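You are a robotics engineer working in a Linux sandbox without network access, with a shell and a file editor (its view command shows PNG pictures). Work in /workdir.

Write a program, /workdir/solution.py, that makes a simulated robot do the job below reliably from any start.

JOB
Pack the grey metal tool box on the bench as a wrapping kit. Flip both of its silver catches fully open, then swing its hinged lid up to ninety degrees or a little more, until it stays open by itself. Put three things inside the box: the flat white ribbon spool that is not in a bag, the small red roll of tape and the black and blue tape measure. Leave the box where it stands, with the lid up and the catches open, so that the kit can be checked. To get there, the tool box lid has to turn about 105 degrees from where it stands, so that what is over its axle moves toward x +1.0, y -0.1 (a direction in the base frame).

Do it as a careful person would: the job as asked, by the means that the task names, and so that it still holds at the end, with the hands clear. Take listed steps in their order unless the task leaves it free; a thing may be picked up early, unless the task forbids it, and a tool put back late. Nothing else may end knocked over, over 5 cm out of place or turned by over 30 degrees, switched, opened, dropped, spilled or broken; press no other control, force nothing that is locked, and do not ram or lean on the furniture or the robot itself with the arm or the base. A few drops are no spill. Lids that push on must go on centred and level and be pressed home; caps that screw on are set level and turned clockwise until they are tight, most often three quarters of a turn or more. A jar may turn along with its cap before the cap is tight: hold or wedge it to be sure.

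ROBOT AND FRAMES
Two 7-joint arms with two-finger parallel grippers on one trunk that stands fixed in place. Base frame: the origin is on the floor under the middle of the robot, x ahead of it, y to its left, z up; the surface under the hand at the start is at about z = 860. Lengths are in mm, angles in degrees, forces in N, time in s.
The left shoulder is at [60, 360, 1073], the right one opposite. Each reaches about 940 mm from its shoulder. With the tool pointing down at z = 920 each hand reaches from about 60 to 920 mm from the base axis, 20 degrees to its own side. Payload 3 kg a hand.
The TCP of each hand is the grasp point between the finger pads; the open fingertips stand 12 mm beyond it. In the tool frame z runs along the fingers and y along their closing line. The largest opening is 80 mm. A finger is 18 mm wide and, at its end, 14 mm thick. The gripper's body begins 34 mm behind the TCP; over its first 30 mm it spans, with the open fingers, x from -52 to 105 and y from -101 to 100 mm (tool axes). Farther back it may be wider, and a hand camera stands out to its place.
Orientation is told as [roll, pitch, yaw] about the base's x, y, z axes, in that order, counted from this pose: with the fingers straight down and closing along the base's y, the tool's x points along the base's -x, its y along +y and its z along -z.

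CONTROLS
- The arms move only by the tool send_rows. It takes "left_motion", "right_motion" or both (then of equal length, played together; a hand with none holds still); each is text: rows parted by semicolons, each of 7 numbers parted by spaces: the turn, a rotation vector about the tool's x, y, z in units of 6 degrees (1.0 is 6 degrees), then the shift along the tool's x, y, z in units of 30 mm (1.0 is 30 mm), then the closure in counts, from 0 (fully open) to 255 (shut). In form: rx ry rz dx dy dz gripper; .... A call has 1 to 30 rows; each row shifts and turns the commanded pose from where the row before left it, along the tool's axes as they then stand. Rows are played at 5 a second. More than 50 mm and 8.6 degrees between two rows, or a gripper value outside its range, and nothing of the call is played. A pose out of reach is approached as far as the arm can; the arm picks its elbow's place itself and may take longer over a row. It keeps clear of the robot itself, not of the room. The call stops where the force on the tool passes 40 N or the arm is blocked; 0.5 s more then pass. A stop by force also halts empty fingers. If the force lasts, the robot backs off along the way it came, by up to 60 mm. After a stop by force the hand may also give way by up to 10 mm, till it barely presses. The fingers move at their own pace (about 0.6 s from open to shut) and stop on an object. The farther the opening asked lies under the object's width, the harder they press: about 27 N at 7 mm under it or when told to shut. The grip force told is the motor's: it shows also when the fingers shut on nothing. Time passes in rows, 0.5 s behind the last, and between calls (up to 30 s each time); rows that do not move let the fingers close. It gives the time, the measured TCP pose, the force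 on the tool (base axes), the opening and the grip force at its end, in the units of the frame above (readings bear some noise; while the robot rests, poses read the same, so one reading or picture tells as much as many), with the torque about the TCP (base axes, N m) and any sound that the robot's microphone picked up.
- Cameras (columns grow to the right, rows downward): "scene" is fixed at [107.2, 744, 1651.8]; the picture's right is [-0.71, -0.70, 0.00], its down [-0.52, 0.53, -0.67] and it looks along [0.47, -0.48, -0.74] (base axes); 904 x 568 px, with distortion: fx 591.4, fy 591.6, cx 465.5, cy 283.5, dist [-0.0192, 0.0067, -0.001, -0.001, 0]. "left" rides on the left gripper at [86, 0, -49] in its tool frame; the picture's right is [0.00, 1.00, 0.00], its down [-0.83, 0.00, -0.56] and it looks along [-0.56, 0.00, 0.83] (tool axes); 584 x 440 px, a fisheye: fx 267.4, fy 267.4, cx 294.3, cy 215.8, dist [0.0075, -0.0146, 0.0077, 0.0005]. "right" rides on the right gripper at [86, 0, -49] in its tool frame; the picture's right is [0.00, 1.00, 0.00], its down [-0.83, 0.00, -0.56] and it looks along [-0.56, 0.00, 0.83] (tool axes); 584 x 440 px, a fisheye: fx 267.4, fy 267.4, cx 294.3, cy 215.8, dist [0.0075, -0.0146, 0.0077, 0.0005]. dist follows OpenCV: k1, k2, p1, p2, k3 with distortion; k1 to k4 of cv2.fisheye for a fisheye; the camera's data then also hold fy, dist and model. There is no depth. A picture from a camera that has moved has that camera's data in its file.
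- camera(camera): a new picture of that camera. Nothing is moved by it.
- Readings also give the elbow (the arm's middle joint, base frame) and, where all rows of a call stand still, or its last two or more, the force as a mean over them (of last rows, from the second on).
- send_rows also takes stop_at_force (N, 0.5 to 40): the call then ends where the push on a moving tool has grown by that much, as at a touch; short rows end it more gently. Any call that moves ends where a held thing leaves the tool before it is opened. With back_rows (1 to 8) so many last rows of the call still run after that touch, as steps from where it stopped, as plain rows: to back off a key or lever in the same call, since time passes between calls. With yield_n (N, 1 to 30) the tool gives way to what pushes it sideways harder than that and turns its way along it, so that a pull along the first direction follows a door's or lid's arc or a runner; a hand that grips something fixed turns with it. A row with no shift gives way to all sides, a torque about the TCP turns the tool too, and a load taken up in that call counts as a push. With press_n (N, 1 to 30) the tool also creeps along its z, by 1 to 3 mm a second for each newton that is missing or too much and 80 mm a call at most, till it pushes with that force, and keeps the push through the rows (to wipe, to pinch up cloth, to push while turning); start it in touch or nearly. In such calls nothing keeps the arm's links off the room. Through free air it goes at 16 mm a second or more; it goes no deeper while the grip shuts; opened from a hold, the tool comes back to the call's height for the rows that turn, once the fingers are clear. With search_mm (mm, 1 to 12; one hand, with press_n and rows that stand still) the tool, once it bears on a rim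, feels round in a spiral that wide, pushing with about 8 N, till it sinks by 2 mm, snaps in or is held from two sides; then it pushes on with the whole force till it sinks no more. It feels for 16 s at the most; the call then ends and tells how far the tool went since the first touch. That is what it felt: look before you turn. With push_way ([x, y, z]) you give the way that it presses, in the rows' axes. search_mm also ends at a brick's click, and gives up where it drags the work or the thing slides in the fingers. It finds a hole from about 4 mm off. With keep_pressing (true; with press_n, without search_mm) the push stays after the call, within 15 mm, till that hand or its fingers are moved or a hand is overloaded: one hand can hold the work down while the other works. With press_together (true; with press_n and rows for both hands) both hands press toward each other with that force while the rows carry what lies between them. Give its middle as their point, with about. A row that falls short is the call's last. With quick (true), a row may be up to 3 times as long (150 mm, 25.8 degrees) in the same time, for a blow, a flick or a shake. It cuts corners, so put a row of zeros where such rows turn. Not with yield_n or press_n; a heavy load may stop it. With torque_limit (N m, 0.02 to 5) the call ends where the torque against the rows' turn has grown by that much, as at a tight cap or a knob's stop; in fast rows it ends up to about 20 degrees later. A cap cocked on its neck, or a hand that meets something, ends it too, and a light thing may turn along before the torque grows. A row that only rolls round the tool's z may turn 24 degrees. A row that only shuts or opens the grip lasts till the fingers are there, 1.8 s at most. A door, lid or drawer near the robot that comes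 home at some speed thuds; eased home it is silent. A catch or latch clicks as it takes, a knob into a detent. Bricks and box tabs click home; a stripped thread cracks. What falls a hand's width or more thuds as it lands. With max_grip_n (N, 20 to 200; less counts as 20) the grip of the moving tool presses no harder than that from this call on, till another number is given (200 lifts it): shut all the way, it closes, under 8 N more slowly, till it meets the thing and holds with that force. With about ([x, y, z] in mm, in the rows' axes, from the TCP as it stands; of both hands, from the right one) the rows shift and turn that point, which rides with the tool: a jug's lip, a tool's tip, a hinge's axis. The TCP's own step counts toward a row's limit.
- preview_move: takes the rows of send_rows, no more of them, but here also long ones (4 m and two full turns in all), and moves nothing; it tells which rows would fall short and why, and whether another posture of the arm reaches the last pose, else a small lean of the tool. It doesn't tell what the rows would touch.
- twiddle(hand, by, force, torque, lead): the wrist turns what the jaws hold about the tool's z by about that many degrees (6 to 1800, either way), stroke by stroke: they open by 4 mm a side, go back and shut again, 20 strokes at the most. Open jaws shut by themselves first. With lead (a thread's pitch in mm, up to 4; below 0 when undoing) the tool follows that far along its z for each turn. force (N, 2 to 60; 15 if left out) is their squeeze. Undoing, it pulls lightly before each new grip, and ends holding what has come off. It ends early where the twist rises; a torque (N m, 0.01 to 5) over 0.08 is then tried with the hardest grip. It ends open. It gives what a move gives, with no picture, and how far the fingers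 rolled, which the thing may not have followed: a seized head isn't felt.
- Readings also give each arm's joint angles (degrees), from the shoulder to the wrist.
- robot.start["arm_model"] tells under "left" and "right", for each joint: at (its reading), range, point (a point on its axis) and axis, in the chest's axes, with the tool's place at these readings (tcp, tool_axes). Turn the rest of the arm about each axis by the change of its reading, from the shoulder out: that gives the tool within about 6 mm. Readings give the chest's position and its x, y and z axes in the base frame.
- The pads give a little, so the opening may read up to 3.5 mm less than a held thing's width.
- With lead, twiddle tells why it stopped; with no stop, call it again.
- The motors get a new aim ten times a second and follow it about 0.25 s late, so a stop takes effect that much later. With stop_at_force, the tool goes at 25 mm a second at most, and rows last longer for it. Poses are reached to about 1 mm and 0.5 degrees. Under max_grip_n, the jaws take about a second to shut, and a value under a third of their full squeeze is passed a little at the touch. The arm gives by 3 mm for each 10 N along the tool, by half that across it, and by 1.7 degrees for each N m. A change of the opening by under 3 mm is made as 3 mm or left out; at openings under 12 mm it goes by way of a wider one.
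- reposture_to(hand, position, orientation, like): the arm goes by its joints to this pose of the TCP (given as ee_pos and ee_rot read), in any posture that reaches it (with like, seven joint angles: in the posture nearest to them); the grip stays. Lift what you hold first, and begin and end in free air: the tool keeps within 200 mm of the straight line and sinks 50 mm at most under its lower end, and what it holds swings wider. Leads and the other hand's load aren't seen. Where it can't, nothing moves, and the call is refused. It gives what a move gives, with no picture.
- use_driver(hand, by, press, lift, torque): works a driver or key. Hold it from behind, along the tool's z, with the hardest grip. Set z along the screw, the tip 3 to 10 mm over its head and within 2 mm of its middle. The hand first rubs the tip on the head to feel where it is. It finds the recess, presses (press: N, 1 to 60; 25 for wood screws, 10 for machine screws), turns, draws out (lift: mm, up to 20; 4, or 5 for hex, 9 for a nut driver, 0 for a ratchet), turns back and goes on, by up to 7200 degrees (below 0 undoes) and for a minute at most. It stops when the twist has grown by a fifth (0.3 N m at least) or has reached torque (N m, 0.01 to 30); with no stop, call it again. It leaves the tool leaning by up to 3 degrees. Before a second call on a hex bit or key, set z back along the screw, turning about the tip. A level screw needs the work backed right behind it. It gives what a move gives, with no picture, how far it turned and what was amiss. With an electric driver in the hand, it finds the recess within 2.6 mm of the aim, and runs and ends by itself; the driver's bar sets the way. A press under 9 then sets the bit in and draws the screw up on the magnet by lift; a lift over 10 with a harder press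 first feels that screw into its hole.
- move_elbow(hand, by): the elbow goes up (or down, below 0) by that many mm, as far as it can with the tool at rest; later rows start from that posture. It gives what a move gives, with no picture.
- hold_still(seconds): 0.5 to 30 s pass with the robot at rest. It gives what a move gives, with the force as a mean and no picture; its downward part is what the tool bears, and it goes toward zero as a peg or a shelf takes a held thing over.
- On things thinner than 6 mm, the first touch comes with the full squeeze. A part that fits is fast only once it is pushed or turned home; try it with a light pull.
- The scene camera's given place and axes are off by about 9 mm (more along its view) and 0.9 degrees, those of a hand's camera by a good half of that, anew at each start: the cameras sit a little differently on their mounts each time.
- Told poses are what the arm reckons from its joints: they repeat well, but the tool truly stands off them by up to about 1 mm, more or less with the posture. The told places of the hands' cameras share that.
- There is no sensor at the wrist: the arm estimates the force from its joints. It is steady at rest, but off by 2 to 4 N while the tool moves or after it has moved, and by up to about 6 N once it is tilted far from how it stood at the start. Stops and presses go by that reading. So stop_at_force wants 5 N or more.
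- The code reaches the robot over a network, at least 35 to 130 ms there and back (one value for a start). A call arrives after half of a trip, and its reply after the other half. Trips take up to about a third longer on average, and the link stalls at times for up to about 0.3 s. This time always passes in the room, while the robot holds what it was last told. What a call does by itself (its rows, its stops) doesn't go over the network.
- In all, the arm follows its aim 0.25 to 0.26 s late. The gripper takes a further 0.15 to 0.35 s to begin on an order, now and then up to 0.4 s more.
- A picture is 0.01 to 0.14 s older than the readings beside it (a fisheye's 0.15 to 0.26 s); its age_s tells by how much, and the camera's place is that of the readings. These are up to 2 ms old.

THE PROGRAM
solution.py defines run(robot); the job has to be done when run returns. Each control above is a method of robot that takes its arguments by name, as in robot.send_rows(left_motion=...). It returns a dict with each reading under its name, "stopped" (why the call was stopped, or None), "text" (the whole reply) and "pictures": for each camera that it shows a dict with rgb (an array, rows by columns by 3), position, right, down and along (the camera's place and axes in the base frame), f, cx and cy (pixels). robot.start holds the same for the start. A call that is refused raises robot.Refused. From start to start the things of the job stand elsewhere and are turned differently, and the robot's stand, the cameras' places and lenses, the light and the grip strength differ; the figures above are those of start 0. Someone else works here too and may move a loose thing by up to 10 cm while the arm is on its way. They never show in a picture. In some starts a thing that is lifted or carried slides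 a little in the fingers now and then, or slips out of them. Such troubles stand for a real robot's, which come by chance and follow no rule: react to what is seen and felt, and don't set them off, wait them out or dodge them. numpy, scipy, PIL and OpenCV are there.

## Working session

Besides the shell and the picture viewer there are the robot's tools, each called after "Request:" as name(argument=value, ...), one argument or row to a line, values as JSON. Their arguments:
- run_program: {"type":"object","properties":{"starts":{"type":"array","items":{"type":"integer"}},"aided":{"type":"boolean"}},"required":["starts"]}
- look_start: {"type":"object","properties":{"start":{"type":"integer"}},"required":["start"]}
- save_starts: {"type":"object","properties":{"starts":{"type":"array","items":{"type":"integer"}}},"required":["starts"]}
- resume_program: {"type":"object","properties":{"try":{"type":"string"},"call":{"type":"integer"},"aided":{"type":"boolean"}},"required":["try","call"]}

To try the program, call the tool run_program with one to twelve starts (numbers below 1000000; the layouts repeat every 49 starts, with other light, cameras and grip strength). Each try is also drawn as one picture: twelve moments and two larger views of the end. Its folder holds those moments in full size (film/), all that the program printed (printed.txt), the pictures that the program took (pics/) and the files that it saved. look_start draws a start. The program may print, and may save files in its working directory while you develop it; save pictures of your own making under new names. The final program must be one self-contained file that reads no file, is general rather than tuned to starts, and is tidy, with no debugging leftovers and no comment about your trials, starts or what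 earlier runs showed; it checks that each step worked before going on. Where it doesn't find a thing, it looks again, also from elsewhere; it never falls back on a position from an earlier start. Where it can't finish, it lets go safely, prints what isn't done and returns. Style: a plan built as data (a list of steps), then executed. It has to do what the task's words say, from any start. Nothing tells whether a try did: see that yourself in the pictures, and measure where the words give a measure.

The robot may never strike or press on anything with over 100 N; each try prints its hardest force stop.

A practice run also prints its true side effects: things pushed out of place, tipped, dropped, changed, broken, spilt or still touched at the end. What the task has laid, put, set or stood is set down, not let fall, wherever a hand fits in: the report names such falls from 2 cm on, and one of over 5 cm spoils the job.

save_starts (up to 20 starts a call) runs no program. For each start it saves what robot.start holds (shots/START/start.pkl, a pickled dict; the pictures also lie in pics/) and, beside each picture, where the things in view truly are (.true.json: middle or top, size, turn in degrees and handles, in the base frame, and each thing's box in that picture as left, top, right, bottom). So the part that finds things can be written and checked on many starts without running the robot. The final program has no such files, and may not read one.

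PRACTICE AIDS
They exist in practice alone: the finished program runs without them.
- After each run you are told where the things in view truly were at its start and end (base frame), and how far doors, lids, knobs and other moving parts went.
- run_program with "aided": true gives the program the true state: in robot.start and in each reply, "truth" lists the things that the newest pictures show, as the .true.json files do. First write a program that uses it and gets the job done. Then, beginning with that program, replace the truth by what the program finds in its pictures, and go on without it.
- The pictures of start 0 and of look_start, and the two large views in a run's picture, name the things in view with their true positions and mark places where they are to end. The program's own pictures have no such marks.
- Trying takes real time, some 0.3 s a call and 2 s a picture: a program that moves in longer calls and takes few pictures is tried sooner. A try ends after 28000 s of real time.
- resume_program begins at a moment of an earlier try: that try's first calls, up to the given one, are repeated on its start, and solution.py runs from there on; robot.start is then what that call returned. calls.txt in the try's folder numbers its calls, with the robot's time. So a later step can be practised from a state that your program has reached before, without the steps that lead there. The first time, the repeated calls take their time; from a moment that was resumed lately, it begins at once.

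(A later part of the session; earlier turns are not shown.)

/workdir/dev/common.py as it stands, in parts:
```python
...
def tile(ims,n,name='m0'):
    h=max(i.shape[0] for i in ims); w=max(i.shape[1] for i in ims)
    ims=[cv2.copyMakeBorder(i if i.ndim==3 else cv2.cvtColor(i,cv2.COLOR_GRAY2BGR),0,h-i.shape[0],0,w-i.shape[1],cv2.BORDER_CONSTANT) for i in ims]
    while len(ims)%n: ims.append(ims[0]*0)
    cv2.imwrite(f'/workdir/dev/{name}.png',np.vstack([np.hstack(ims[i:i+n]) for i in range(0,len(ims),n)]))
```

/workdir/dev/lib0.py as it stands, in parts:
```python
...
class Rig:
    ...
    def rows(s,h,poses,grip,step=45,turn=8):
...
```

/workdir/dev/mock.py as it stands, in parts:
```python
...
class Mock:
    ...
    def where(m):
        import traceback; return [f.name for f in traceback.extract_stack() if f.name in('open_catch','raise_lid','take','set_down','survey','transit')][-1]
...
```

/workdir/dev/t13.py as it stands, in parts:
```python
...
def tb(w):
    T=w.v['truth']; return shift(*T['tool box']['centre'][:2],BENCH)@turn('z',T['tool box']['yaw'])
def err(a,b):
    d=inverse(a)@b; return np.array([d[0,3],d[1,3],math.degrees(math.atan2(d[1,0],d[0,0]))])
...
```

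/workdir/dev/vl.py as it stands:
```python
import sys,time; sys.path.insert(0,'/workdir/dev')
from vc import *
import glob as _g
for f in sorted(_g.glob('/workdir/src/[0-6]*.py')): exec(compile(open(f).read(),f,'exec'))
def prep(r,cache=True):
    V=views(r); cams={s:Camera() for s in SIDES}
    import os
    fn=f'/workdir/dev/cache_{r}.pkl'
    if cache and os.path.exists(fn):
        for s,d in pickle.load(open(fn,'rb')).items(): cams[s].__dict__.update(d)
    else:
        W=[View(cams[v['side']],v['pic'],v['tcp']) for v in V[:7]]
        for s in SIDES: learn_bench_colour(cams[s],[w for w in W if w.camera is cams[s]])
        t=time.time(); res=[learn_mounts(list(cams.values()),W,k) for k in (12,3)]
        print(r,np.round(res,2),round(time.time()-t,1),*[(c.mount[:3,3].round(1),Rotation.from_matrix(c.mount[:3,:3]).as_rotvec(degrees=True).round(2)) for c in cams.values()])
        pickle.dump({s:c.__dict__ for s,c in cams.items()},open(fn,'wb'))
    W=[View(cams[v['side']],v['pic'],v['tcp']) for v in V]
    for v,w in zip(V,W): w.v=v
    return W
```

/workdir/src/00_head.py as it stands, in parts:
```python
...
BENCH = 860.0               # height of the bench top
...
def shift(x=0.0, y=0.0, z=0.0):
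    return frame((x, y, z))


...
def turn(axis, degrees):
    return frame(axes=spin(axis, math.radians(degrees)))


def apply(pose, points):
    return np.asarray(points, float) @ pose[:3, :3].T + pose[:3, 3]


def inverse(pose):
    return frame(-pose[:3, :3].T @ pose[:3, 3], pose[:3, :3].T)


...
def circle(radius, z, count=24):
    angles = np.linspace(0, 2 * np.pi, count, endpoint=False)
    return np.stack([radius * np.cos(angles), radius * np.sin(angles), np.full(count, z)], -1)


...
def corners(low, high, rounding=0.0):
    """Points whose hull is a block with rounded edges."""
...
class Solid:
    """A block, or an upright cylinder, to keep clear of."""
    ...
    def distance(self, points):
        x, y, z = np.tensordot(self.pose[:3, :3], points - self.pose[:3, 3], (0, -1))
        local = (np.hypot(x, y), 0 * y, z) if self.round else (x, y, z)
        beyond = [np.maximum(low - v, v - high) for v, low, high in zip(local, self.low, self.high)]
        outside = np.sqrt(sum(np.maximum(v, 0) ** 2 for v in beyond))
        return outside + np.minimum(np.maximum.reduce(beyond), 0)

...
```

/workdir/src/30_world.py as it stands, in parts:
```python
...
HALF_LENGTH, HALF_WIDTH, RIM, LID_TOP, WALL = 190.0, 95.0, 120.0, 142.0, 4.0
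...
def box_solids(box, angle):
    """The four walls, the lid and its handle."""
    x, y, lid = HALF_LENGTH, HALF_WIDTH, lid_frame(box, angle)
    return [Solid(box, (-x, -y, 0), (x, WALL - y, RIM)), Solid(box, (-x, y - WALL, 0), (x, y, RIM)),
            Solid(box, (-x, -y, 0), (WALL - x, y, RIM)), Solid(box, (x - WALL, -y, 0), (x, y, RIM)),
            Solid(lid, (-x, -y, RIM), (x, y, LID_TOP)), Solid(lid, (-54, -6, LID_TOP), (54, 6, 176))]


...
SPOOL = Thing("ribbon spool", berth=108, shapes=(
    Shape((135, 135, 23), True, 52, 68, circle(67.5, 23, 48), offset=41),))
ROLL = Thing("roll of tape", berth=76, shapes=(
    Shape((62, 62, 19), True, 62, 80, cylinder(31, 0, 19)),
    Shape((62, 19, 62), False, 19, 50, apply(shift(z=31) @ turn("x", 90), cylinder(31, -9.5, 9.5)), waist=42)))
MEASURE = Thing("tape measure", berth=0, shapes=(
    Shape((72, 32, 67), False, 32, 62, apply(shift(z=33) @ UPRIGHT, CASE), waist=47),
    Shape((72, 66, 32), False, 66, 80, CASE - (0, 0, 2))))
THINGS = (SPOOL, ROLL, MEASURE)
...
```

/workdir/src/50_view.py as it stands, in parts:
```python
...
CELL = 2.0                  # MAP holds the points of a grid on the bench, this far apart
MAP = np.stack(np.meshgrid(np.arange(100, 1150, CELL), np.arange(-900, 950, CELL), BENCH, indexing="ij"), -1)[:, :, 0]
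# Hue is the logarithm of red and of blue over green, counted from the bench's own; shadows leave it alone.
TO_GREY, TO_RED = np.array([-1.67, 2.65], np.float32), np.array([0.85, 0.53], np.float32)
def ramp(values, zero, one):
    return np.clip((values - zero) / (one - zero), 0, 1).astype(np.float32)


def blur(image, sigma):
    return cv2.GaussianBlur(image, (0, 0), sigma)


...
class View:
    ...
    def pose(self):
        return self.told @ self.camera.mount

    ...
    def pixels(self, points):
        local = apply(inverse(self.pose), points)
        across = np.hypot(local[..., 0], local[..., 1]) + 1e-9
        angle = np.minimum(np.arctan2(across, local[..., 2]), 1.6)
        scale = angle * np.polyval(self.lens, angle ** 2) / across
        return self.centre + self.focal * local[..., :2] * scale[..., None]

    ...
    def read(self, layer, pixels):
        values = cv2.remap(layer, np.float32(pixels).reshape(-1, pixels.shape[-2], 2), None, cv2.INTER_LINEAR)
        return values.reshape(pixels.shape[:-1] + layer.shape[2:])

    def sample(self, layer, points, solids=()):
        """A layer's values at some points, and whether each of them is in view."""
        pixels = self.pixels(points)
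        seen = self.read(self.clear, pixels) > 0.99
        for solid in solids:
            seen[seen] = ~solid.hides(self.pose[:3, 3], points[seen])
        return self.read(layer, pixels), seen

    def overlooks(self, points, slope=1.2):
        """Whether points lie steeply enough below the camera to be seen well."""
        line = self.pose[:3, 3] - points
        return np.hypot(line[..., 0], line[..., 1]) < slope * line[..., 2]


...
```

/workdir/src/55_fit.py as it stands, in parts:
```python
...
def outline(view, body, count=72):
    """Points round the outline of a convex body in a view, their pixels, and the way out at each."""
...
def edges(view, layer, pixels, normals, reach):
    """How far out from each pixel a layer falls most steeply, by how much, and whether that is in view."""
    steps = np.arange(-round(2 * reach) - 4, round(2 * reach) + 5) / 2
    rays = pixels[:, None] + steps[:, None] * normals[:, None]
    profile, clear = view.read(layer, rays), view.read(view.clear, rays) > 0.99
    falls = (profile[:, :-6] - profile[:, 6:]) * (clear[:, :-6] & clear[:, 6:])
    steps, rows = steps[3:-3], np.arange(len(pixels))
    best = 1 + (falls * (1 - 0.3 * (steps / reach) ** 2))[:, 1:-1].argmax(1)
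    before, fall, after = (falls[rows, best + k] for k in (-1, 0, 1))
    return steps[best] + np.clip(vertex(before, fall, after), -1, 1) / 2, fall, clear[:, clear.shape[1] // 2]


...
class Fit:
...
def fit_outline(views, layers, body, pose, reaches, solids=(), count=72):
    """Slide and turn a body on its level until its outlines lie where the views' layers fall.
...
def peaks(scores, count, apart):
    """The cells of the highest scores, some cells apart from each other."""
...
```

```bash
cd /workdir && cat >> src/55_fit.py <<'E'


def level_map(views, layers, z, solids=()):
    """The views' layers on a level over the coarse map: their mean, and how many views show each cell."""
    points, total, count = GRID + (0, 0, z), 0.0, 0.0
    for view, layer in zip(views, layers):
        values, seen = view.sample(layer, points, solids)
        seen &= view.overlooks(points, 1.8)
        total, count = total + values * seen, count + seen
    return np.float32(total / np.maximum(count, 1)), count


def footprints(image, size, is_round, count):
    """Poses on the bench at which a footprint stands out best from its surroundings on the coarse map."""
    half, border = np.array([size[0] / 2, size[1] / 2, 1]), 10 + size[1] / 6
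    reach = math.ceil((np.hypot(*half[:2]) + border) / STEP)
    cells = GRID[:2 * reach + 1, :2 * reach + 1] - GRID[reach, reach]
    yaws, scores = np.arange(0, 1 if is_round else 180, 2000 / size[0]), []
    for yaw in yaws:
        depth = Solid(turn("z", yaw), -half, half, is_round).distance(cells)
        inside, around = depth < 0, (depth > 4) & (depth < border)
        scores.append(cv2.filter2D(image, -1, np.float32(inside / inside.sum() - around / around.sum())))
    scores = np.array(scores)
    return [shift(*GRID[i, j]) @ turn("z", yaws[scores[:, i, j].argmax()])
            for i, j in peaks(scores.max(0) - 0.1, count, round(min(size[1] / 2, 40) / STEP))]
E
python3 - <<'E'
p='/workdir/src/50_view.py'; s=open(p).read()
s=s.replace('''# Hue is''','''GRID, STEP = MAP[::2, ::2], 2 * CELL    # a coarser one
# Hue is''')
open(p,'w').write(s)
E
cat > src/60_eyes.py <<'E'

# ---------------------------------------------------------------- finding the box and the things

FIN_FACE, FIN, HOOK = corners((-6, -17, 13), (-6, -3, 34)), corners((-9, -17, 13), (-6, -3, 34)), \
    corners((-10, -2, 35), (5, 2, 39))
LID = corners((-HALF_LENGTH, -HALF_WIDTH, RIM), (HALF_LENGTH, HALF_WIDTH, LID_TOP))


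def looks_grey(view):
    return ramp(view.cool, 0, 1.25)


def looks_white(view):
    return ramp(view.cool, 0.3, 0.9) * ramp(view.cool, 1.9, 1.4) * (0.5 + 3 * ramp(view.bright, -0.7, 0.6))


def looks_red(view):
    return 2 * ramp(view.red, 0.05, 0.8) * ramp(view.cool, 1.2, 0.6)


def looks_blue(view):
    return ramp(view.cool, 1.35, 1.7) * ramp(view.red, -0.05, 0.02)


def looks_black(view):
    return np.maximum(ramp(view.cool, 0.25, 0.85) * (0.5 + 2.5 * ramp(view.bright, 0.2, -1.2)), 2 * looks_blue(view))


LOOKS = {SPOOL: looks_white, ROLL: looks_red, MEASURE: looks_black}


def filling(views, layers, body, solids):
    """The mean of the views' layers within the outline of a body."""
    values = []
    for view, layer in zip(views, layers):
        points = outline(view, body, 36)[0]
        inner = points.mean(0) + np.sqrt(np.linspace(0.04, 0.9, 12))[:, None, None] * (points - points.mean(0))
        inner, seen = view.sample(layer, inner, solids)
        values.append(inner[seen])
    values = np.concatenate(values)
    return values.mean() if len(values) else 0.0
E
cat > dev/t20.py <<'E'
exec(open('/workdir/dev/t13.py').read().split("if __name__")[0])
NAMES={SPOOL:'ribbon spool',ROLL:'insulating tape',MEASURE:'tape measure'}
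TOP=corners((-190,-95,142),(190,95,142))
for r in RUNS:
    W=prep(r)[:7]; B=tb(W[0]); t=time.time()
    L=[looks_grey(w) for w in W]
    im,_=level_map(W,L,LID_TOP)
    fits=[fit_outline(W,L,TOP,p,(30,15,6,3),count=160) for p in footprints(im**2,(380,190),False,4)]
    print(r,round(time.time()-t,1),*[f'{err(B,f.pose).round()} {f.support:.2f}' for f in fits])
    S=box_solids(B,0)
    for th in THINGS:
        t=time.time(); tr=W[6].v['truth'][NAMES[th]]; P=shift(*tr['centre'][:2],BENCH)@turn('z',tr['yaw'])
        sh=th.shapes[0]; L=[LOOKS[th](w) for w in W]; LB=[looks_blue(w) for w in W]
        im,_=level_map(W,L,sh.body[:,2].mean(),S); out=[]
        for p in footprints(im,sh.size,sh.round,6):
            ws=[k for k,w in enumerate(W) if w.overlooks(p[:3,3],1.8)]
            f=fit_outline([W[k] for k in ws],[L[k] for k in ws],sh.body,p,(12,6,3),S) if ws else Fit(p,0,0)
            b=apply(f.pose,sh.body)
            out.append((f.support,f.seen,filling(W,L,b,S),filling(W,LB,b,S),(inverse(P)@f.pose)[:2,3]@P[:2,:2].T,(err(P,f.pose)[2]+90)%180-90,f.pose[:2,3]))
        out.sort(key=lambda o:-o[0])
        print('   ',th.name[:6],round(time.time()-t,1),' | '.join(f'{o[0]:.2f} s{o[1]:.1f} f{o[2]:.1f} b{o[3]:.2f} '+(f'*{o[4]} {o[5]:.0f}' if np.hypot(*o[4])<25 else f'{o[6].round()}') for o in out[:3]))
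E
python3 dev/t20.py
```

```text
011_start103 0.3 [-1. -1. -0.] 0.62 [-1. -1. -0.] 0.62 [-1. -1. -0.] 0.62 [843. 717. 164.] 0.28
    ribbon 0.5 0.97 s5.1 f2.4 b0.00 *[ 0.86 -1.91] 90 | 0.33 s2.5 f2.0 b0.00 [ 525. -628.] | 0.32 s2.4 f2.0 b0.00 [ 529. -596.]
    roll o 0.6 1.00 s7.0 f1.0 b0.00 *[ 0.7  -0.12] 84 | 0.18 s1.0 f0.1 b0.00 [ 526. -871.] | 0.13 s6.7 f0.3 b0.00 [405. 237.]
    tape m 0.5 0.62 s1.2 f1.9 b0.12 [1025. -620.] | 0.34 s1.0 f1.1 b0.00 [1047. -845.] | 0.30 s1.0 f1.6 b0.00 [1042. -897.]
011_start105 0.3 [  1.  -2. 180.] 0.56 [ 31.  -2. 180.] 0.34 [-32.  -2. 180.] 0.35 [-105.   -2.  180.] 0.32
    ribbon 0.5 0.97 s4.0 f2.6 b0.00 *[-0.31  0.07] 88 | 0.36 s1.5 f1.8 b0.00 [ 725. -864.] | 0.34 s2.6 f2.0 b0.00 [ 579. -595.]
    roll o 0.5 0.99 s5.2 f1.0 b0.00 *[-0.87  1.49] 77 | 0.47 s1.0 f0.2 b0.00 [ 585. -932.] | 0.12 s5.9 f0.3 b0.00 [361. 338.]
    tape m 0.5 0.53 s5.8 f2.2 b0.19 *[-1.69 -1.22] 2 | 0.51 s1.4 f1.6 b0.00 [ 828. -528.] | 0.42 s1.4 f2.8 b0.03 [1187.  600.]
011_start111 0.3 [ -0.   1. 180.] 0.58 [-36.   1. 180.] 0.36 [ -0.   1. 180.] 0.58 [700.   7. 153.] 0.44
    ribbon 0.5 0.97 s3.9 f2.6 b0.00 *[-0.03 -0.01] 89 | 0.36 s2.7 f2.1 b0.00 [ 630. -593.] | 0.34 s4.5 f1.0 b0.00 [894. 498.]
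    roll o 0.5 0.99 s4.2 f1.0 b0.00 *[ 0.91 -0.13] -88 | 0.42 s1.0 f0.2 b0.00 [ 636. -928.] | 0.11 s5.0 f0.3 b0.06 [352. 377.]
    tape m 0.5 0.64 s5.7 f2.1 b0.20 *[1.23 1.22] -1 | 0.44 s0.4 f2.0 b0.00 [1168.  874.] | 0.36 s1.0 f1.9 b0.00 [1061. -689.]
011_start112 0.3 [-0. -0. -0.] 0.49 [ -0.  -0. 180.] 0.49 [ -0.  -0. 180.] 0.49 [-49.   0. 180.] 0.36
    ribbon 0.5 0.99 s5.2 f2.4 b0.00 *[-1.74  0.35] -88 | 0.35 s2.8 f1.9 b0.00 [ 613. -578.] | 0.33 s1.6 f1.9 b0.00 [ 682. -819.]
    roll o 0.5 0.99 s5.3 f1.0 b0.00 *[-1.52  0.16] -63 | 0.47 s1.0 f0.2 b0.00 [ 542. -881.] | 0.16 s2.0 f0.1 b0.00 [ 894. -439.]
    tape m 0.5 0.63 s1.2 f1.9 b0.00 [ 861. -346.] | 0.56 s2.2 f2.0 b0.00 [ 771. -460.] | 0.44 s1.0 f1.5 b0.00 [1049. -816.]
011_start114 0.3 [  -1.   -1. -180.] 0.62 [  -1.   -1. -180.] 0.62 [  -1.   -1. -180.] 0.62 [  95.   -1. -180.] 0.37
    ribbon 0.6 0.98 s5.0 f2.5 b0.00 *[-0.15 -1.19] 89 | 0.40 s1.2 f2.2 b0.00 [ 739. -916.] | 0.30 s1.8 f2.2 b0.00 [ 574. -678.]
    roll o 0.6 1.00 s5.9 f1.0 b0.00 *[-0.09  1.24] 78 | 0.12 s6.0 f0.3 b0.00 [430. 349.] | 0.09 s6.0 f0.2 b0.00 [479. 387.]
    tape m 0.5 0.65 s5.0 f2.0 b0.20 *[-0.67  0.5 ] -1 | 0.27 s1.6 f2.5 b0.02 [1182.  548.] | 0.24 s1.0 f2.0 b0.03 [1157.  699.]
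011_start117 0.3 [  0.   0. 180.] 0.58 [ 29.   0. 180.] 0.46 [  0.   0. 180.] 0.58 [ 60.   0. 180.] 0.38
    ribbon 0.5 0.97 s4.2 f2.4 b0.00 *[1.69 0.06] -87 | 0.37 s1.0 f1.2 b0.12 [1139. -494.] | 0.31 s2.4 f1.9 b0.00 [ 711. -529.]
    roll o 0.5 1.00 s3.4 f1.0 b0.00 *[0.69 1.92] 68 | 0.64 s1.0 f1.4 b0.00 [ 655. -930.] | 0.61 s1.5 f0.3 b0.00 [ 640. -830.]
    tape m 0.5 0.45 s0.6 f0.8 b0.00 [1117.  824.] | 0.38 s6.0 f1.7 b0.15 *[10.31  6.83] -57 | 0.33 s0.6 f1.1 b0.00 [1141.  826.]
011_start125 0.3 [   0.    0. -180.] 0.65 [   0.    0. -180.] 0.65 [   0.    1. -180.] 0.65 [ -82.   -0. -180.] 0.36
    ribbon 0.5 0.98 s3.9 f2.5 b0.00 *[0.02 1.75] 88 | 0.34 s1.6 f1.8 b0.00 [ 812. -870.] | 0.34 s2.8 f2.1 b0.00 [ 630. -594.]
    roll o 0.5 0.99 s3.8 f1.1 b0.00 *[-0.97  1.09] -56 | 0.50 s1.0 f0.3 b0.00 [ 639. -929.] | 0.11 s5.0 f0.2 b0.00 [399. 419.]
    tape m 0.5 0.58 s7.0 f1.8 b0.14 *[1.74 1.16] 2 | 0.41 s0.5 f1.3 b0.00 [1167.  866.] | 0.14 s1.0 f1.1 b0.00 [1138. -871.]
011_start127 0.3 [2. 2. 0.] 0.50 [-53.   2.   0.] 0.33 [23.  2.  0.] 0.35 [104.   3.   0.] 0.28
    ribbon 0.5 0.95 s4.3 f2.5 b0.00 *[-2.33 -2.59] -86 | 0.36 s2.6 f2.0 b0.00 [ 626. -592.] | 0.35 s1.5 f1.8 b0.00 [ 803. -870.]
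    roll o 0.6 0.97 s5.7 f1.0 b0.00 *[-0.37  1.03] 75 | 0.47 s1.0 f0.2 b0.00 [ 634. -927.] | 0.12 s6.0 f0.3 b0.00 [342. 289.]
    tape m 0.5 0.58 s4.8 f2.1 b0.21 *[-3.23  0.75] 3 | 0.54 s2.0 f1.7 b0.00 [ 867. -507.] | 0.23 s0.5 f0.7 b0.00 [1142.  847.]
011_start132 0.3 [1. 0. 0.] 0.57 [39.  1.  0.] 0.38 [-42.  -0.   0.] 0.36 [91.  1.  0.] 0.31
    ribbon 0.5 0.98 s4.9 f2.4 b0.00 *[-0.92  0.14] -89 | 0.34 s2.6 f2.0 b0.00 [ 526. -626.] | 0.28 s1.4 f2.1 b0.00 [ 702. -872.]
    roll o 0.5 0.99 s4.4 f1.0 b0.00 *[-0.06  0.36] -32 | 0.44 s1.0 f0.3 b0.00 [ 538. -929.] | 0.13 s3.8 f0.2 b0.00 [333. 470.]
    tape m 0.5 0.51 s1.0 f1.4 b0.00 [1047. -883.] | 0.39 s1.0 f2.5 b0.14 [1112.  619.] | 0.30 s1.3 f0.8 b0.00 [ 771. -553.]
011_start134 0.3 [  0.  -1. 180.] 0.59 [  0.  -1. 180.] 0.59 [ 60.  -1. 180.] 0.35 [  0.  -1. 180.] 0.59
    ribbon 0.5 0.95 s5.3 f2.4 b0.00 *[-1.48  0.24] 87 | 0.31 s2.2 f1.9 b0.00 [ 610. -529.] | 0.30 s1.6 f1.2 b0.00 [1152. -481.]
    roll o 0.5 1.00 s5.1 f1.0 b0.00 *[-1.73  0.84] -26 | 0.64 s1.0 f1.6 b0.00 [ 554. -930.] | 0.53 s1.3 f0.3 b0.00 [ 538. -832.]
    tape m 0.5 0.55 s1.0 f2.7 b0.00 [1181. -623.] | 0.53 s5.3 f1.9 b0.28 *[-0.88 -2.07] -4 | 0.48 s1.0 f1.1 b0.00 [1049. -745.]
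011_start139 0.3 [ 0.  0. -0.] 0.58 [25.  0. -0.] 0.39 [-31.   1.  -0.] 0.36 [81.  0. -0.] 0.32
    ribbon 0.5 0.98 s5.3 f2.4 b0.00 *[-1.51 -0.38] -87 | 0.37 s2.5 f1.9 b0.00 [ 613. -579.] | 0.35 s1.6 f1.9 b0.00 [ 682. -821.]
    roll o 0.5 0.99 s5.6 f1.0 b0.00 *[-0.9  -0.15] -79 | 0.50 s1.0 f0.3 b0.00 [ 541. -882.] | 0.11 s5.9 f0.3 b0.00 [395. 312.]
    tape m 0.5 0.63 s5.8 f2.2 b0.20 *[ 0.02 -0.53] -2 | 0.55 s1.0 f1.3 b0.00 [1050. -815.] | 0.46 s1.0 f2.9 b0.05 [1114.  668.]
011_start142 0.3 [ 1. -1. -0.] 0.59 [-48.  -1.  -0.] 0.37 [45. -1. -0.] 0.38 [-64.  -1.  -0.] 0.35
    ribbon 0.5 0.98 s5.2 f2.5 b0.00 *[-2.24  1.36] -88 | 0.43 s1.6 f1.8 b0.00 [ 679. -818.] | 0.36 s2.7 f1.9 b0.00 [ 613. -578.]
    roll o 0.5 0.99 s5.0 f1.0 b0.00 *[-1.78  0.59] -15 | 0.52 s1.0 f0.3 b0.00 [ 541. -877.] | 0.46 s1.0 f0.2 b0.00 [ 524. -883.]
    tape m 0.5 0.60 s4.2 f2.4 b0.17 *[-0.4  -2.18] 7 | 0.48 s1.0 f1.3 b0.00 [1049. -814.] | 0.45 s1.0 f1.2 b0.00 [1049. -789.]
```

```bash
cd /workdir && cat > dev/t21.py <<'E'
exec(open('/workdir/dev/t13.py').read().split("if __name__")[0])
ims=[]
for r in ('011_start103','011_start117','011_start132','011_start112'):
    W=prep(r); tr=W[6].v['truth']['tape measure']; P=shift(*tr['centre'][:2],BENCH)@turn('z',tr['yaw']); rows=[[],[]]
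    for w in W[:7]:
        c=w.pixels(apply(P,(0,0,33))).round().astype(int)
        for k,im in enumerate((bgr(w.v),cv2.applyColorMap((ramp(looks_black(w),0,3)*255).astype(np.uint8),cv2.COLORMAP_TURBO))):
            im=cv2.copyMakeBorder(im,300,300,300,300,0)[c[1]+260:c[1]+340,c[0]+260:c[0]+340]
            if im.shape[:2]!=(80,80): im=np.zeros((80,80,3),np.uint8)
            im=cv2.resize(im,None,fx=3,fy=3,interpolation=cv2.INTER_CUBIC)
            for u in outline(w,apply(P,MEASURE.shapes[0].body),40)[1]: cv2.circle(im,(int((u[0]-c[0]+40.5)*3),int((u[1]-c[1]+40.5)*3)),1,(255,0,255),-1)
            rows[k].append(im)
    ims+=rows[0]+rows[1]
tile(ims,7)
E
python3 dev/t21.py
```

```text
(no output)
```

View /workdir/dev/m0.png

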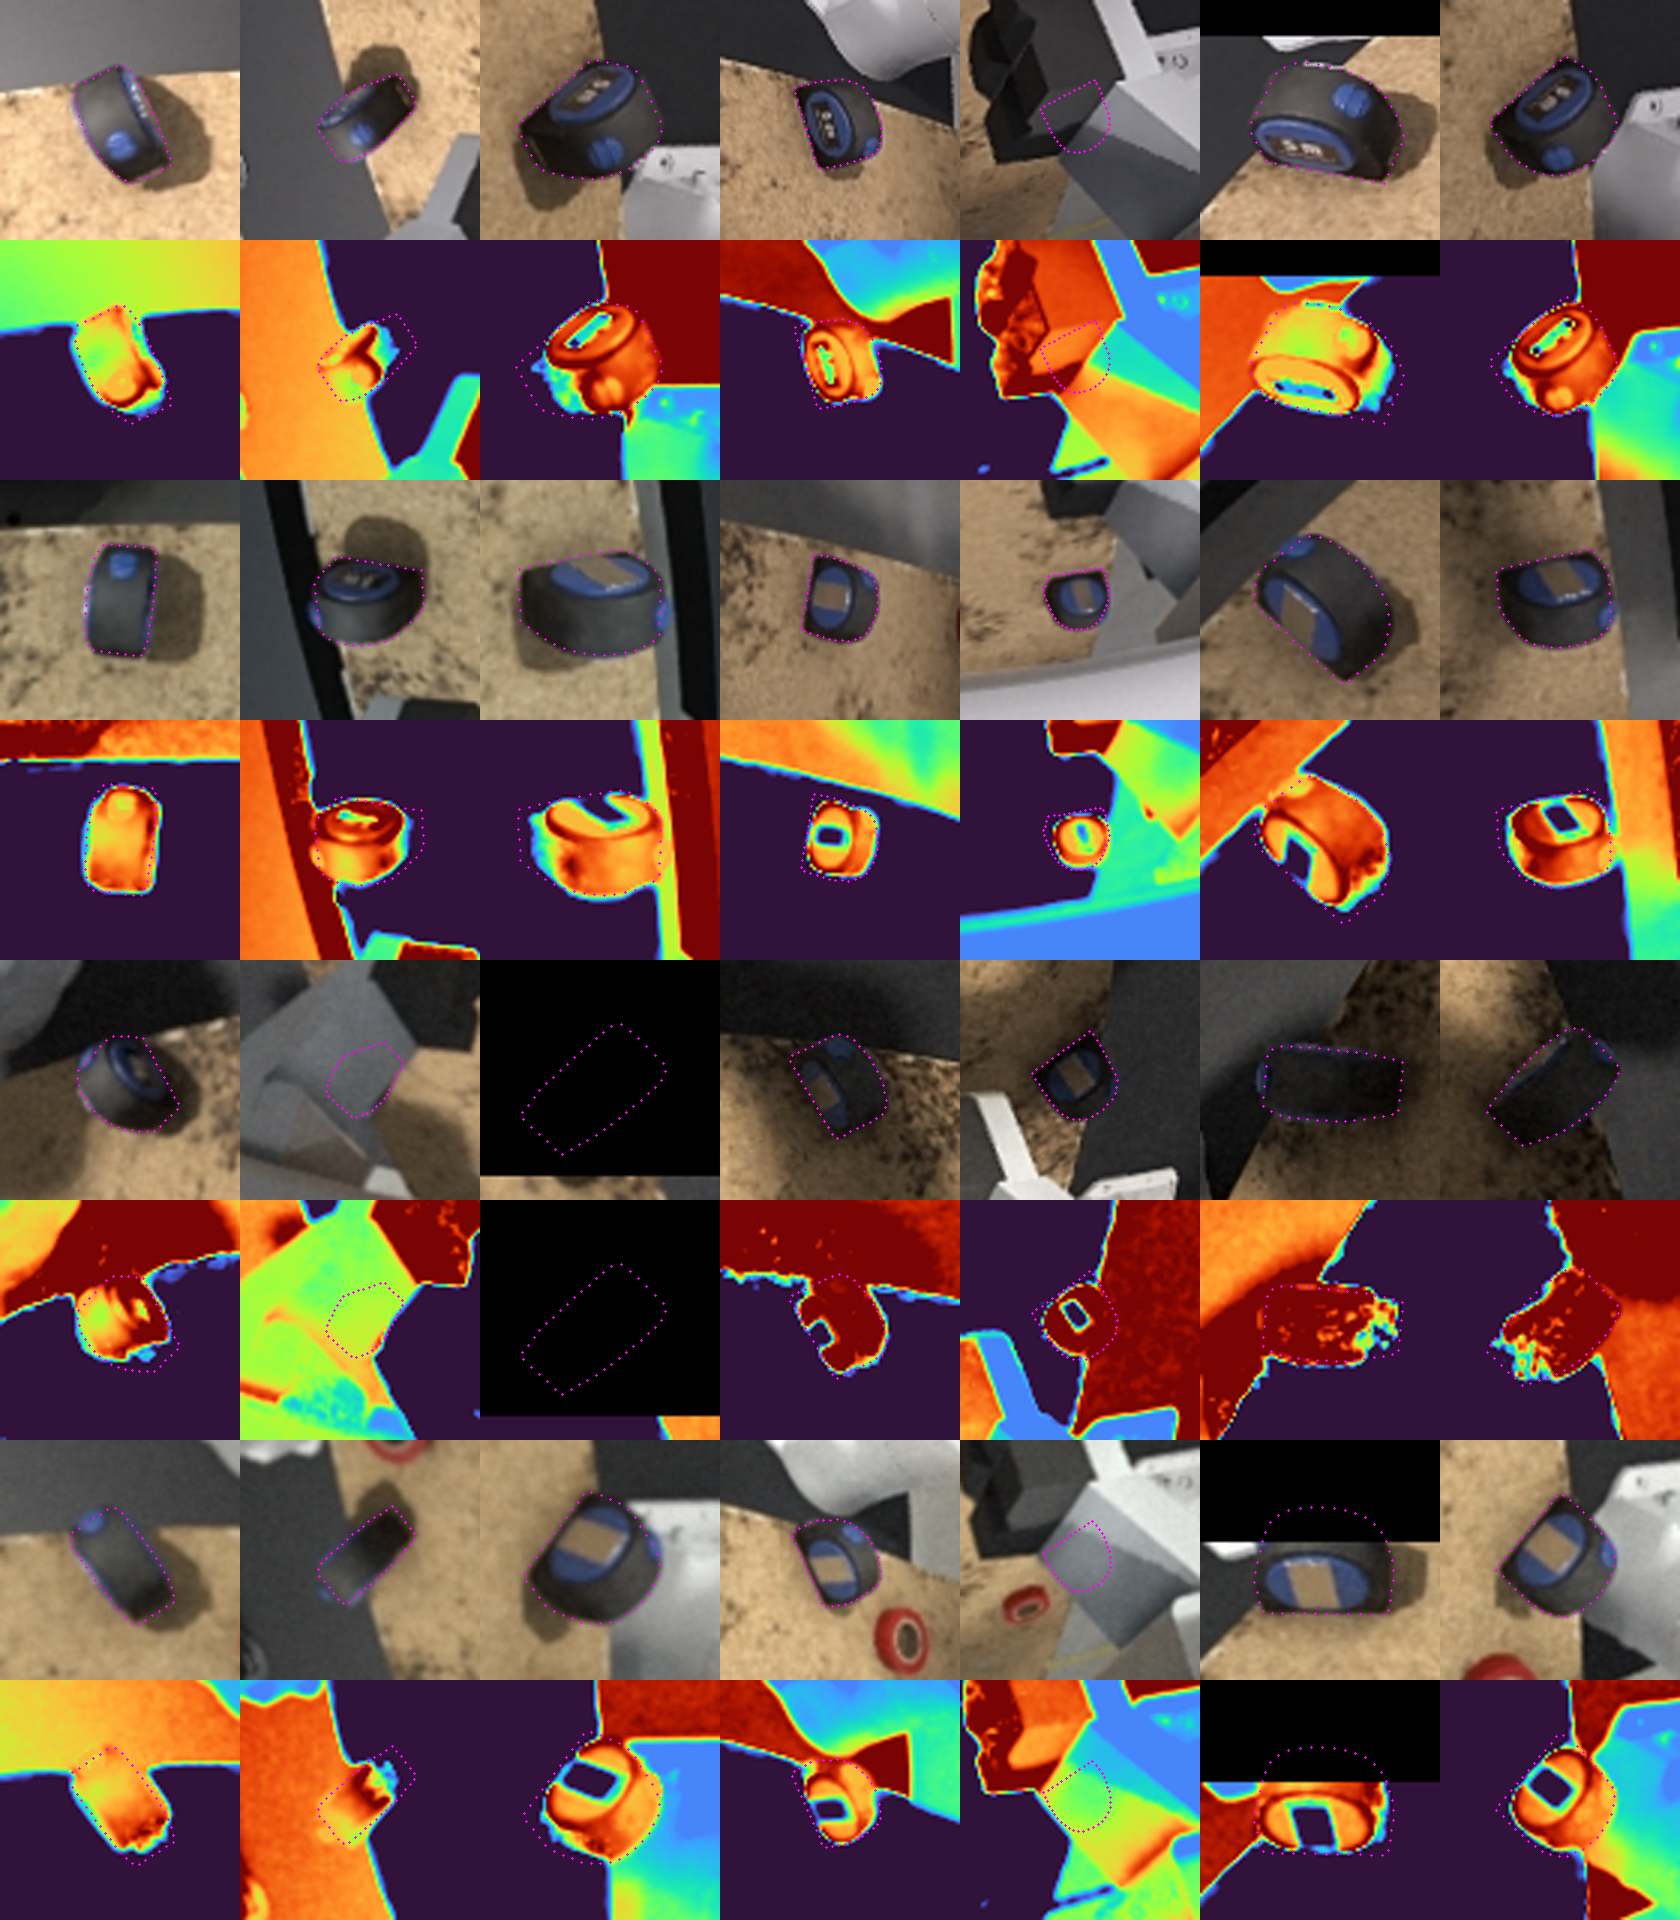

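```bash
cd /workdir && python3 - <<'E'
p='/workdir/src/55_fit.py'; s=open(p).read()
s=s.replace('''    profile, clear = view.read(layer, rays), view.read(view.clear, rays) > 0.99
    falls = (profile[:, :-6] - profile[:, 6:]) * (clear[:, :-6] & clear[:, 6:])
''','''    profile, clear = np.atleast_3d(view.read(layer, rays)), view.read(view.clear, rays) > 0.99
    falls = (profile[:, :-6] - profile[:, 6:]).max(-1) * (clear[:, :-6] & clear[:, 6:])
''')
open(p,'w').write(s)
E
cat > dev/t22.py <<'E'
exec(open('/workdir/dev/t13.py').read().split("if __name__")[0])
def V0(v): return looks_black(v)
def V1(v): return ramp(v.cool,0.1,0.9)+2*ramp(v.bright,0.2,-2.2)
def V2(v):
    g=ramp(v.cool,0.4,0.8); return np.dstack([V1(v),g*(v.bright+2.5)*1.0])
def V3(v):
    g=ramp(v.cool,0.4,0.8); return np.dstack([1.5*ramp(v.cool,0.1,0.9)+1.5*ramp(v.bright,0.2,-2.2)+.5*looks_blue(v),g*(v.bright+2.5)*.7])
def V4(v):
    return 1.5*ramp(v.cool,0.1,0.9)+1.5*ramp(v.bright,0.2,-2.2)+.7*looks_blue(v)
def V5(v):
    return 1.*ramp(v.cool,0.1,0.9)+3*ramp(v.bright,0.4,-2.2)+.7*looks_blue(v)
WW=[prep(r) for r in RUNS]
rng=np.random.default_rng(0)
for F in (V0,V1,V2,V3,V4,V5):
    R={k:[] for k in('survey','gate','hover','inbox')}
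    for W in WW:
        def one(k,ws,w):
            tr=w.v['truth']['tape measure']; P=shift(*tr['centre'][:2],tr['foot_top_z'][0])@turn('z',tr['yaw'])
            if tr['tilt']>10: return
            S=box_solids(tb(w),w.v['truth']['tool box lid']['now']); L=[F(x) for x in ws]
            for d in ((5,4,12),(-5,3,-12),(0,-6,0)):
                f=fit_outline(ws,L,MEASURE.shapes[0].body,P@shift(*d[:2])@turn('z',d[2]),(12,6,3),S)
                R[k].append([*abs(err(P,f.pose)),f.support])
        one('survey',W[:7],W[6])
        for w in W[7:]:
            tr=w.v['truth']['tape measure']; d=np.hypot(*(w.tcp[:2,3]-tr['centre'][:2]))
            if w.v['where'][-1]=='sight' and d<110 and abs(tr['foot_top_z'][0]-860)<2: one('gate' if w.tcp[2,3]>1100 else 'hover',[w],w)
            if w.v['where'][-1]=='set_down' and tr['foot_top_z'][0]>862: one('inbox',[w],w)
    print(F.__name__)
    for k,v in R.items(): v=np.array(v); print('  ',k,len(v),np.median(v,0),v[:,:3].max(0),v[:,3].min().round(2))
E
python3 dev/t22.py
```

```text
V0
   survey 36 [1.76 1.09 2.85 0.57] [4.85 3.45 8.25] 0.44
   gate 45 [2.08 0.71 1.63 0.67] [5.05 3.43 7.13] 0.51
   hover 42 [2.36 0.74 0.97 0.77] [9.46 2.32 3.97] 0.53
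   inbox 27 [2.17 1.67 1.2  0.54] [ 5.68  8.29 21.2 ] 0.29
V1
   survey 36 [0.89 0.82 1.1  0.73] [2.25 2.94 3.92] 0.6
   gate 45 [1.8  1.04 1.61 0.71] [3.74 3.08 5.35] 0.51
   hover 42 [1.86 0.62 0.65 0.86] [2.75 2.2  2.28] 0.62
   inbox 27 [1.91 2.49 0.94 0.51] [ 6.27 16.15 13.6 ] 0.22
V2
   survey 36 [0.67 0.9  0.77 0.73] [2.68 3.17 7.17] 0.61
   gate 45 [2.   0.65 1.66 0.75] [4.77 2.68 7.21] 0.52
   hover 42 [1.69 0.48 1.07 0.79] [2.88 2.22 3.23] 0.66
   inbox 27 [1.8  1.76 1.02 0.62] [ 4.72  4.95 15.09] 0.31
V3
   survey 36 [1.19 1.04 1.6  0.7 ] [3.43 3.09 6.43] 0.59
   gate 45 [1.57 0.62 0.91 0.79] [3.7  2.64 6.34] 0.54
   hover 42 [1.93 0.47 0.78 0.86] [2.99 2.02 2.54] 0.69
   inbox 27 [1.87 1.3  2.52 0.69] [ 5.36  3.28 17.53] 0.37
V4
   survey 36 [1.04 0.89 1.48 0.7 ] [3.79 2.99 6.82] 0.6
   gate 45 [1.4  0.62 0.85 0.8 ] [3.74 3.01 5.96] 0.57
   hover 42 [1.99 0.51 0.4  0.91] [2.97 2.   2.1 ] 0.72
   inbox 27 [1.61 0.9  1.44 0.63] [ 5.42  3.57 14.93] 0.37
V5
   survey 36 [0.63 0.9  0.79 0.8 ] [2.35 2.48 2.51] 0.69
   gate 45 [1.16 0.6  0.44 0.84] [2.82 3.2  2.35] 0.72
   hover 42 [1.76 0.49 0.33 0.96] [2.69 1.96 1.74] 0.71
   inbox 27 [1.58 1.17 1.86 0.68] [ 5.13  5.31 16.24] 0.44
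```

```bash
cd /workdir && python3 - <<'E'
p='/workdir/src/55_fit.py'; s=open(p).read()
s=s.replace('''    profile, clear = np.atleast_3d(view.read(layer, rays)), view.read(view.clear, rays) > 0.99
    falls = (profile[:, :-6] - profile[:, 6:]).max(-1) * (clear[:, :-6] & clear[:, 6:])
''','''    profile, clear = view.read(layer, rays), view.read(view.clear, rays) > 0.99
    falls = (profile[:, :-6] - profile[:, 6:]) * (clear[:, :-6] & clear[:, 6:])
''')
open(p,'w').write(s)
E
cat > dev/t23.py <<'E'
exec(open('/workdir/dev/t13.py').read().split("if __name__")[0])
ims=[]
for r in ('011_start103','011_start117','011_start134'):
    W=prep(r)[:9]; S=box_solids(tb(W[0]),0); t=time.time()
    bare=[ramp(abs(blur(w.cool,1)),0.45,0.25)*ramp(abs(w.red),0.2,0.1) for w in W]
    m,c=level_map(W,bare,0,S)
    rgb=np.dstack([level_map(W,[np.ascontiguousarray(w.colour[...,k]) for w in W],0,S)[0] for k in (2,1,0)]).astype(np.uint8)
    H=np.zeros(m.shape); alive=np.ones(m.shape,bool); H2=H.copy(); alive2=alive.copy()
    for z in range(0,250,15):
        m2,c2=level_map(W,bare,z)
        alive&=(m2*c2<0.6)
        H[alive]=z+15
        vals=[w.sample(np.dstack([w.cool,w.light]),GRID+(0,0,z)) for w in W]
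        v=np.array([np.where((s&w.overlooks(GRID+(0,0,z),1.8))[...,None],x,np.nan) for w,(x,s) in zip(W,vals)])
        alive2&=(m2*c2<0.6)&~(np.nanmax(v[...,0],0)-np.nanmin(v[...,0],0)>0.9)
        H2[alive2]=z+15
    print(time.time()-t)
    col=lambda H:cv2.applyColorMap((ramp(H,0,150)*255).astype(np.uint8),cv2.COLORMAP_TURBO)
    ims+=[rgb,(m*255).astype(np.uint8),col(H),col(H2)]
tile([cv2.resize(i,None,fx=1.08,fy=1.08,interpolation=cv2.INTER_NEAREST) for i in ims],4)
E
python3 -W ignore dev/t23.py
```

```text
5.605859041213989
5.177437782287598
5.182903289794922
```

View /workdir/dev/m0.png

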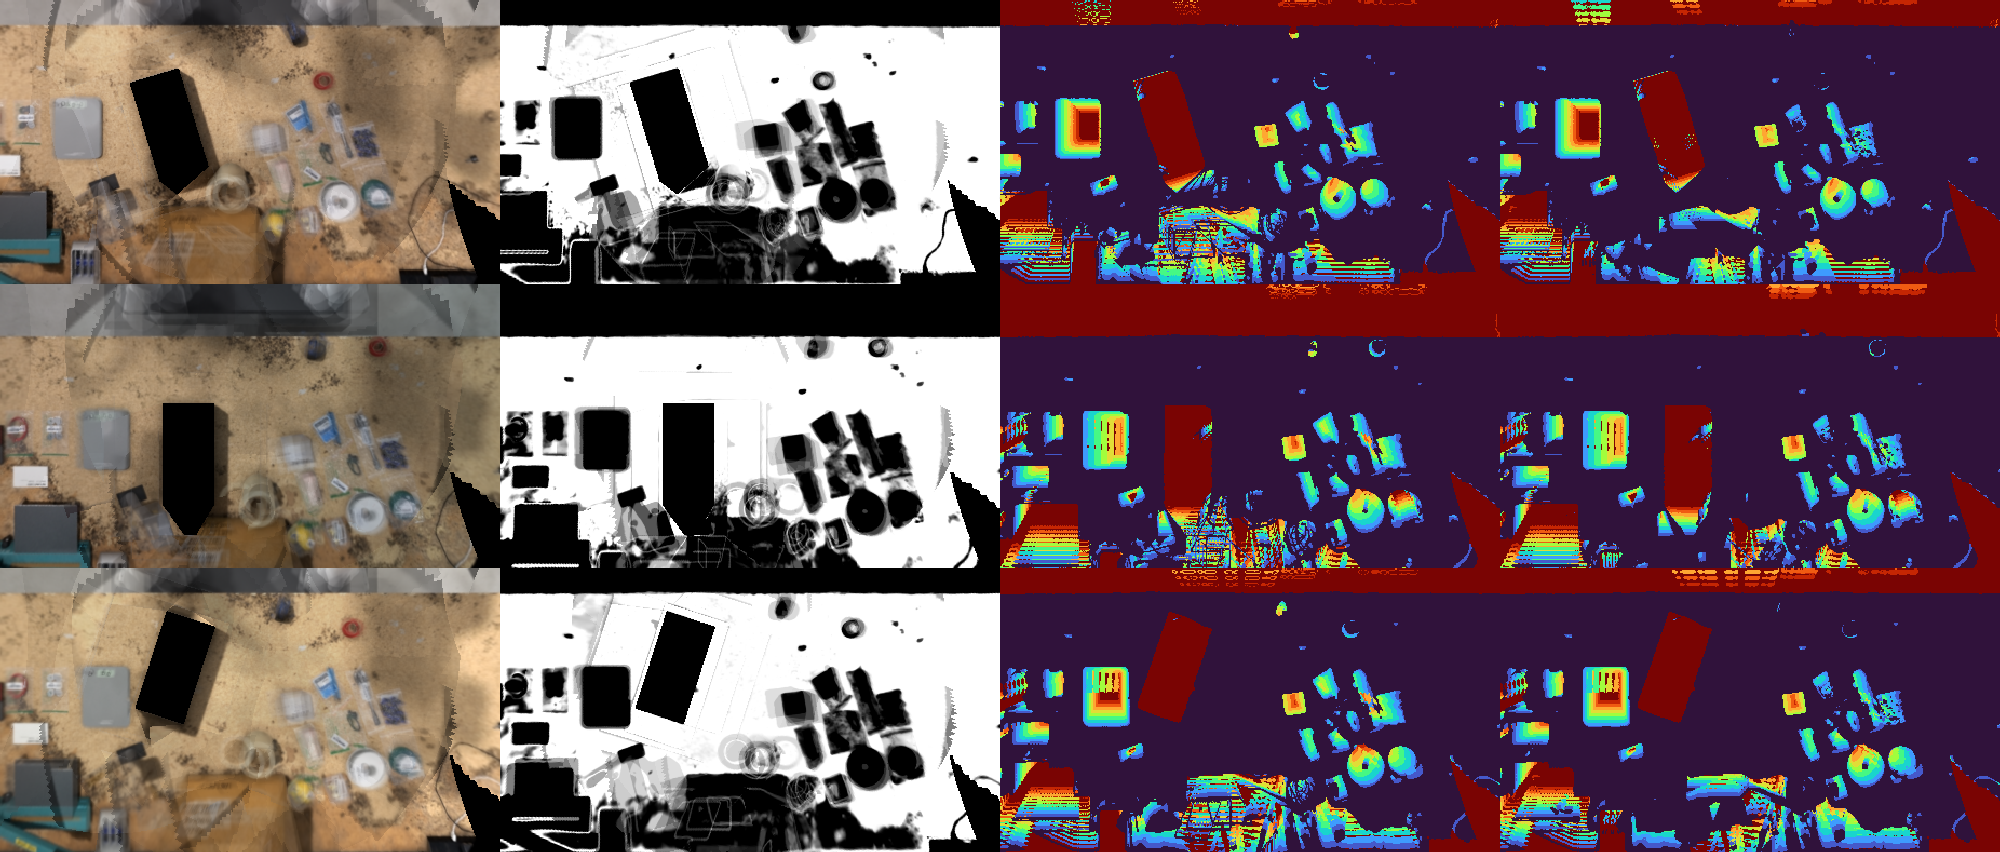

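```bash
cd /workdir && cat > dev/t24.py <<'E'
exec(open('/workdir/dev/t13.py').read().split("if __name__")[0])
def flatness(views,solids):
    total=squares=count=0
    for view in views:
        light,seen=view.sample(view.light,MAP,solids)
        g=blur(light,0.9)-blur(light,3)
        seen=cv2.erode(np.float32(seen&view.overlooks(MAP,1.5)),np.ones((5,5)))
        g=seen*g/np.sqrt(blur(g*g,4)+1e-5)
        total,squares,count=total+g,squares+g*g,count+seen
    return blur(total**2-squares,5)/np.maximum(blur(count*(count-1),5),1),count
ims=[]
for r in ('011_start103','011_start117','011_start134','011_start114'):
    W=prep(r)[:9]; S=box_solids(tb(W[0]),0); t=time.time()
    a,c=flatness(W,S)
    print(time.time()-t)
    rgb=np.dstack([level_map(W,[np.ascontiguousarray(w.colour[...,k]) for w in W],0,S)[0] for k in (2,1,0)]).astype(np.uint8)
    ims+=[rgb,cv2.applyColorMap((ramp(a[::2,::2],0,1)*255).astype(np.uint8),cv2.COLORMAP_TURBO),((a[::2,::2]>.25)*255).astype(np.uint8)]
tile([cv2.resize(i,None,fx=1.4,fy=1.4,interpolation=cv2.INTER_NEAREST) for i in ims],3)
E
python3 -W ignore dev/t24.py
```

```text
2.154715061187744
1.9170188903808594
2.2129223346710205
2.465981960296631
```

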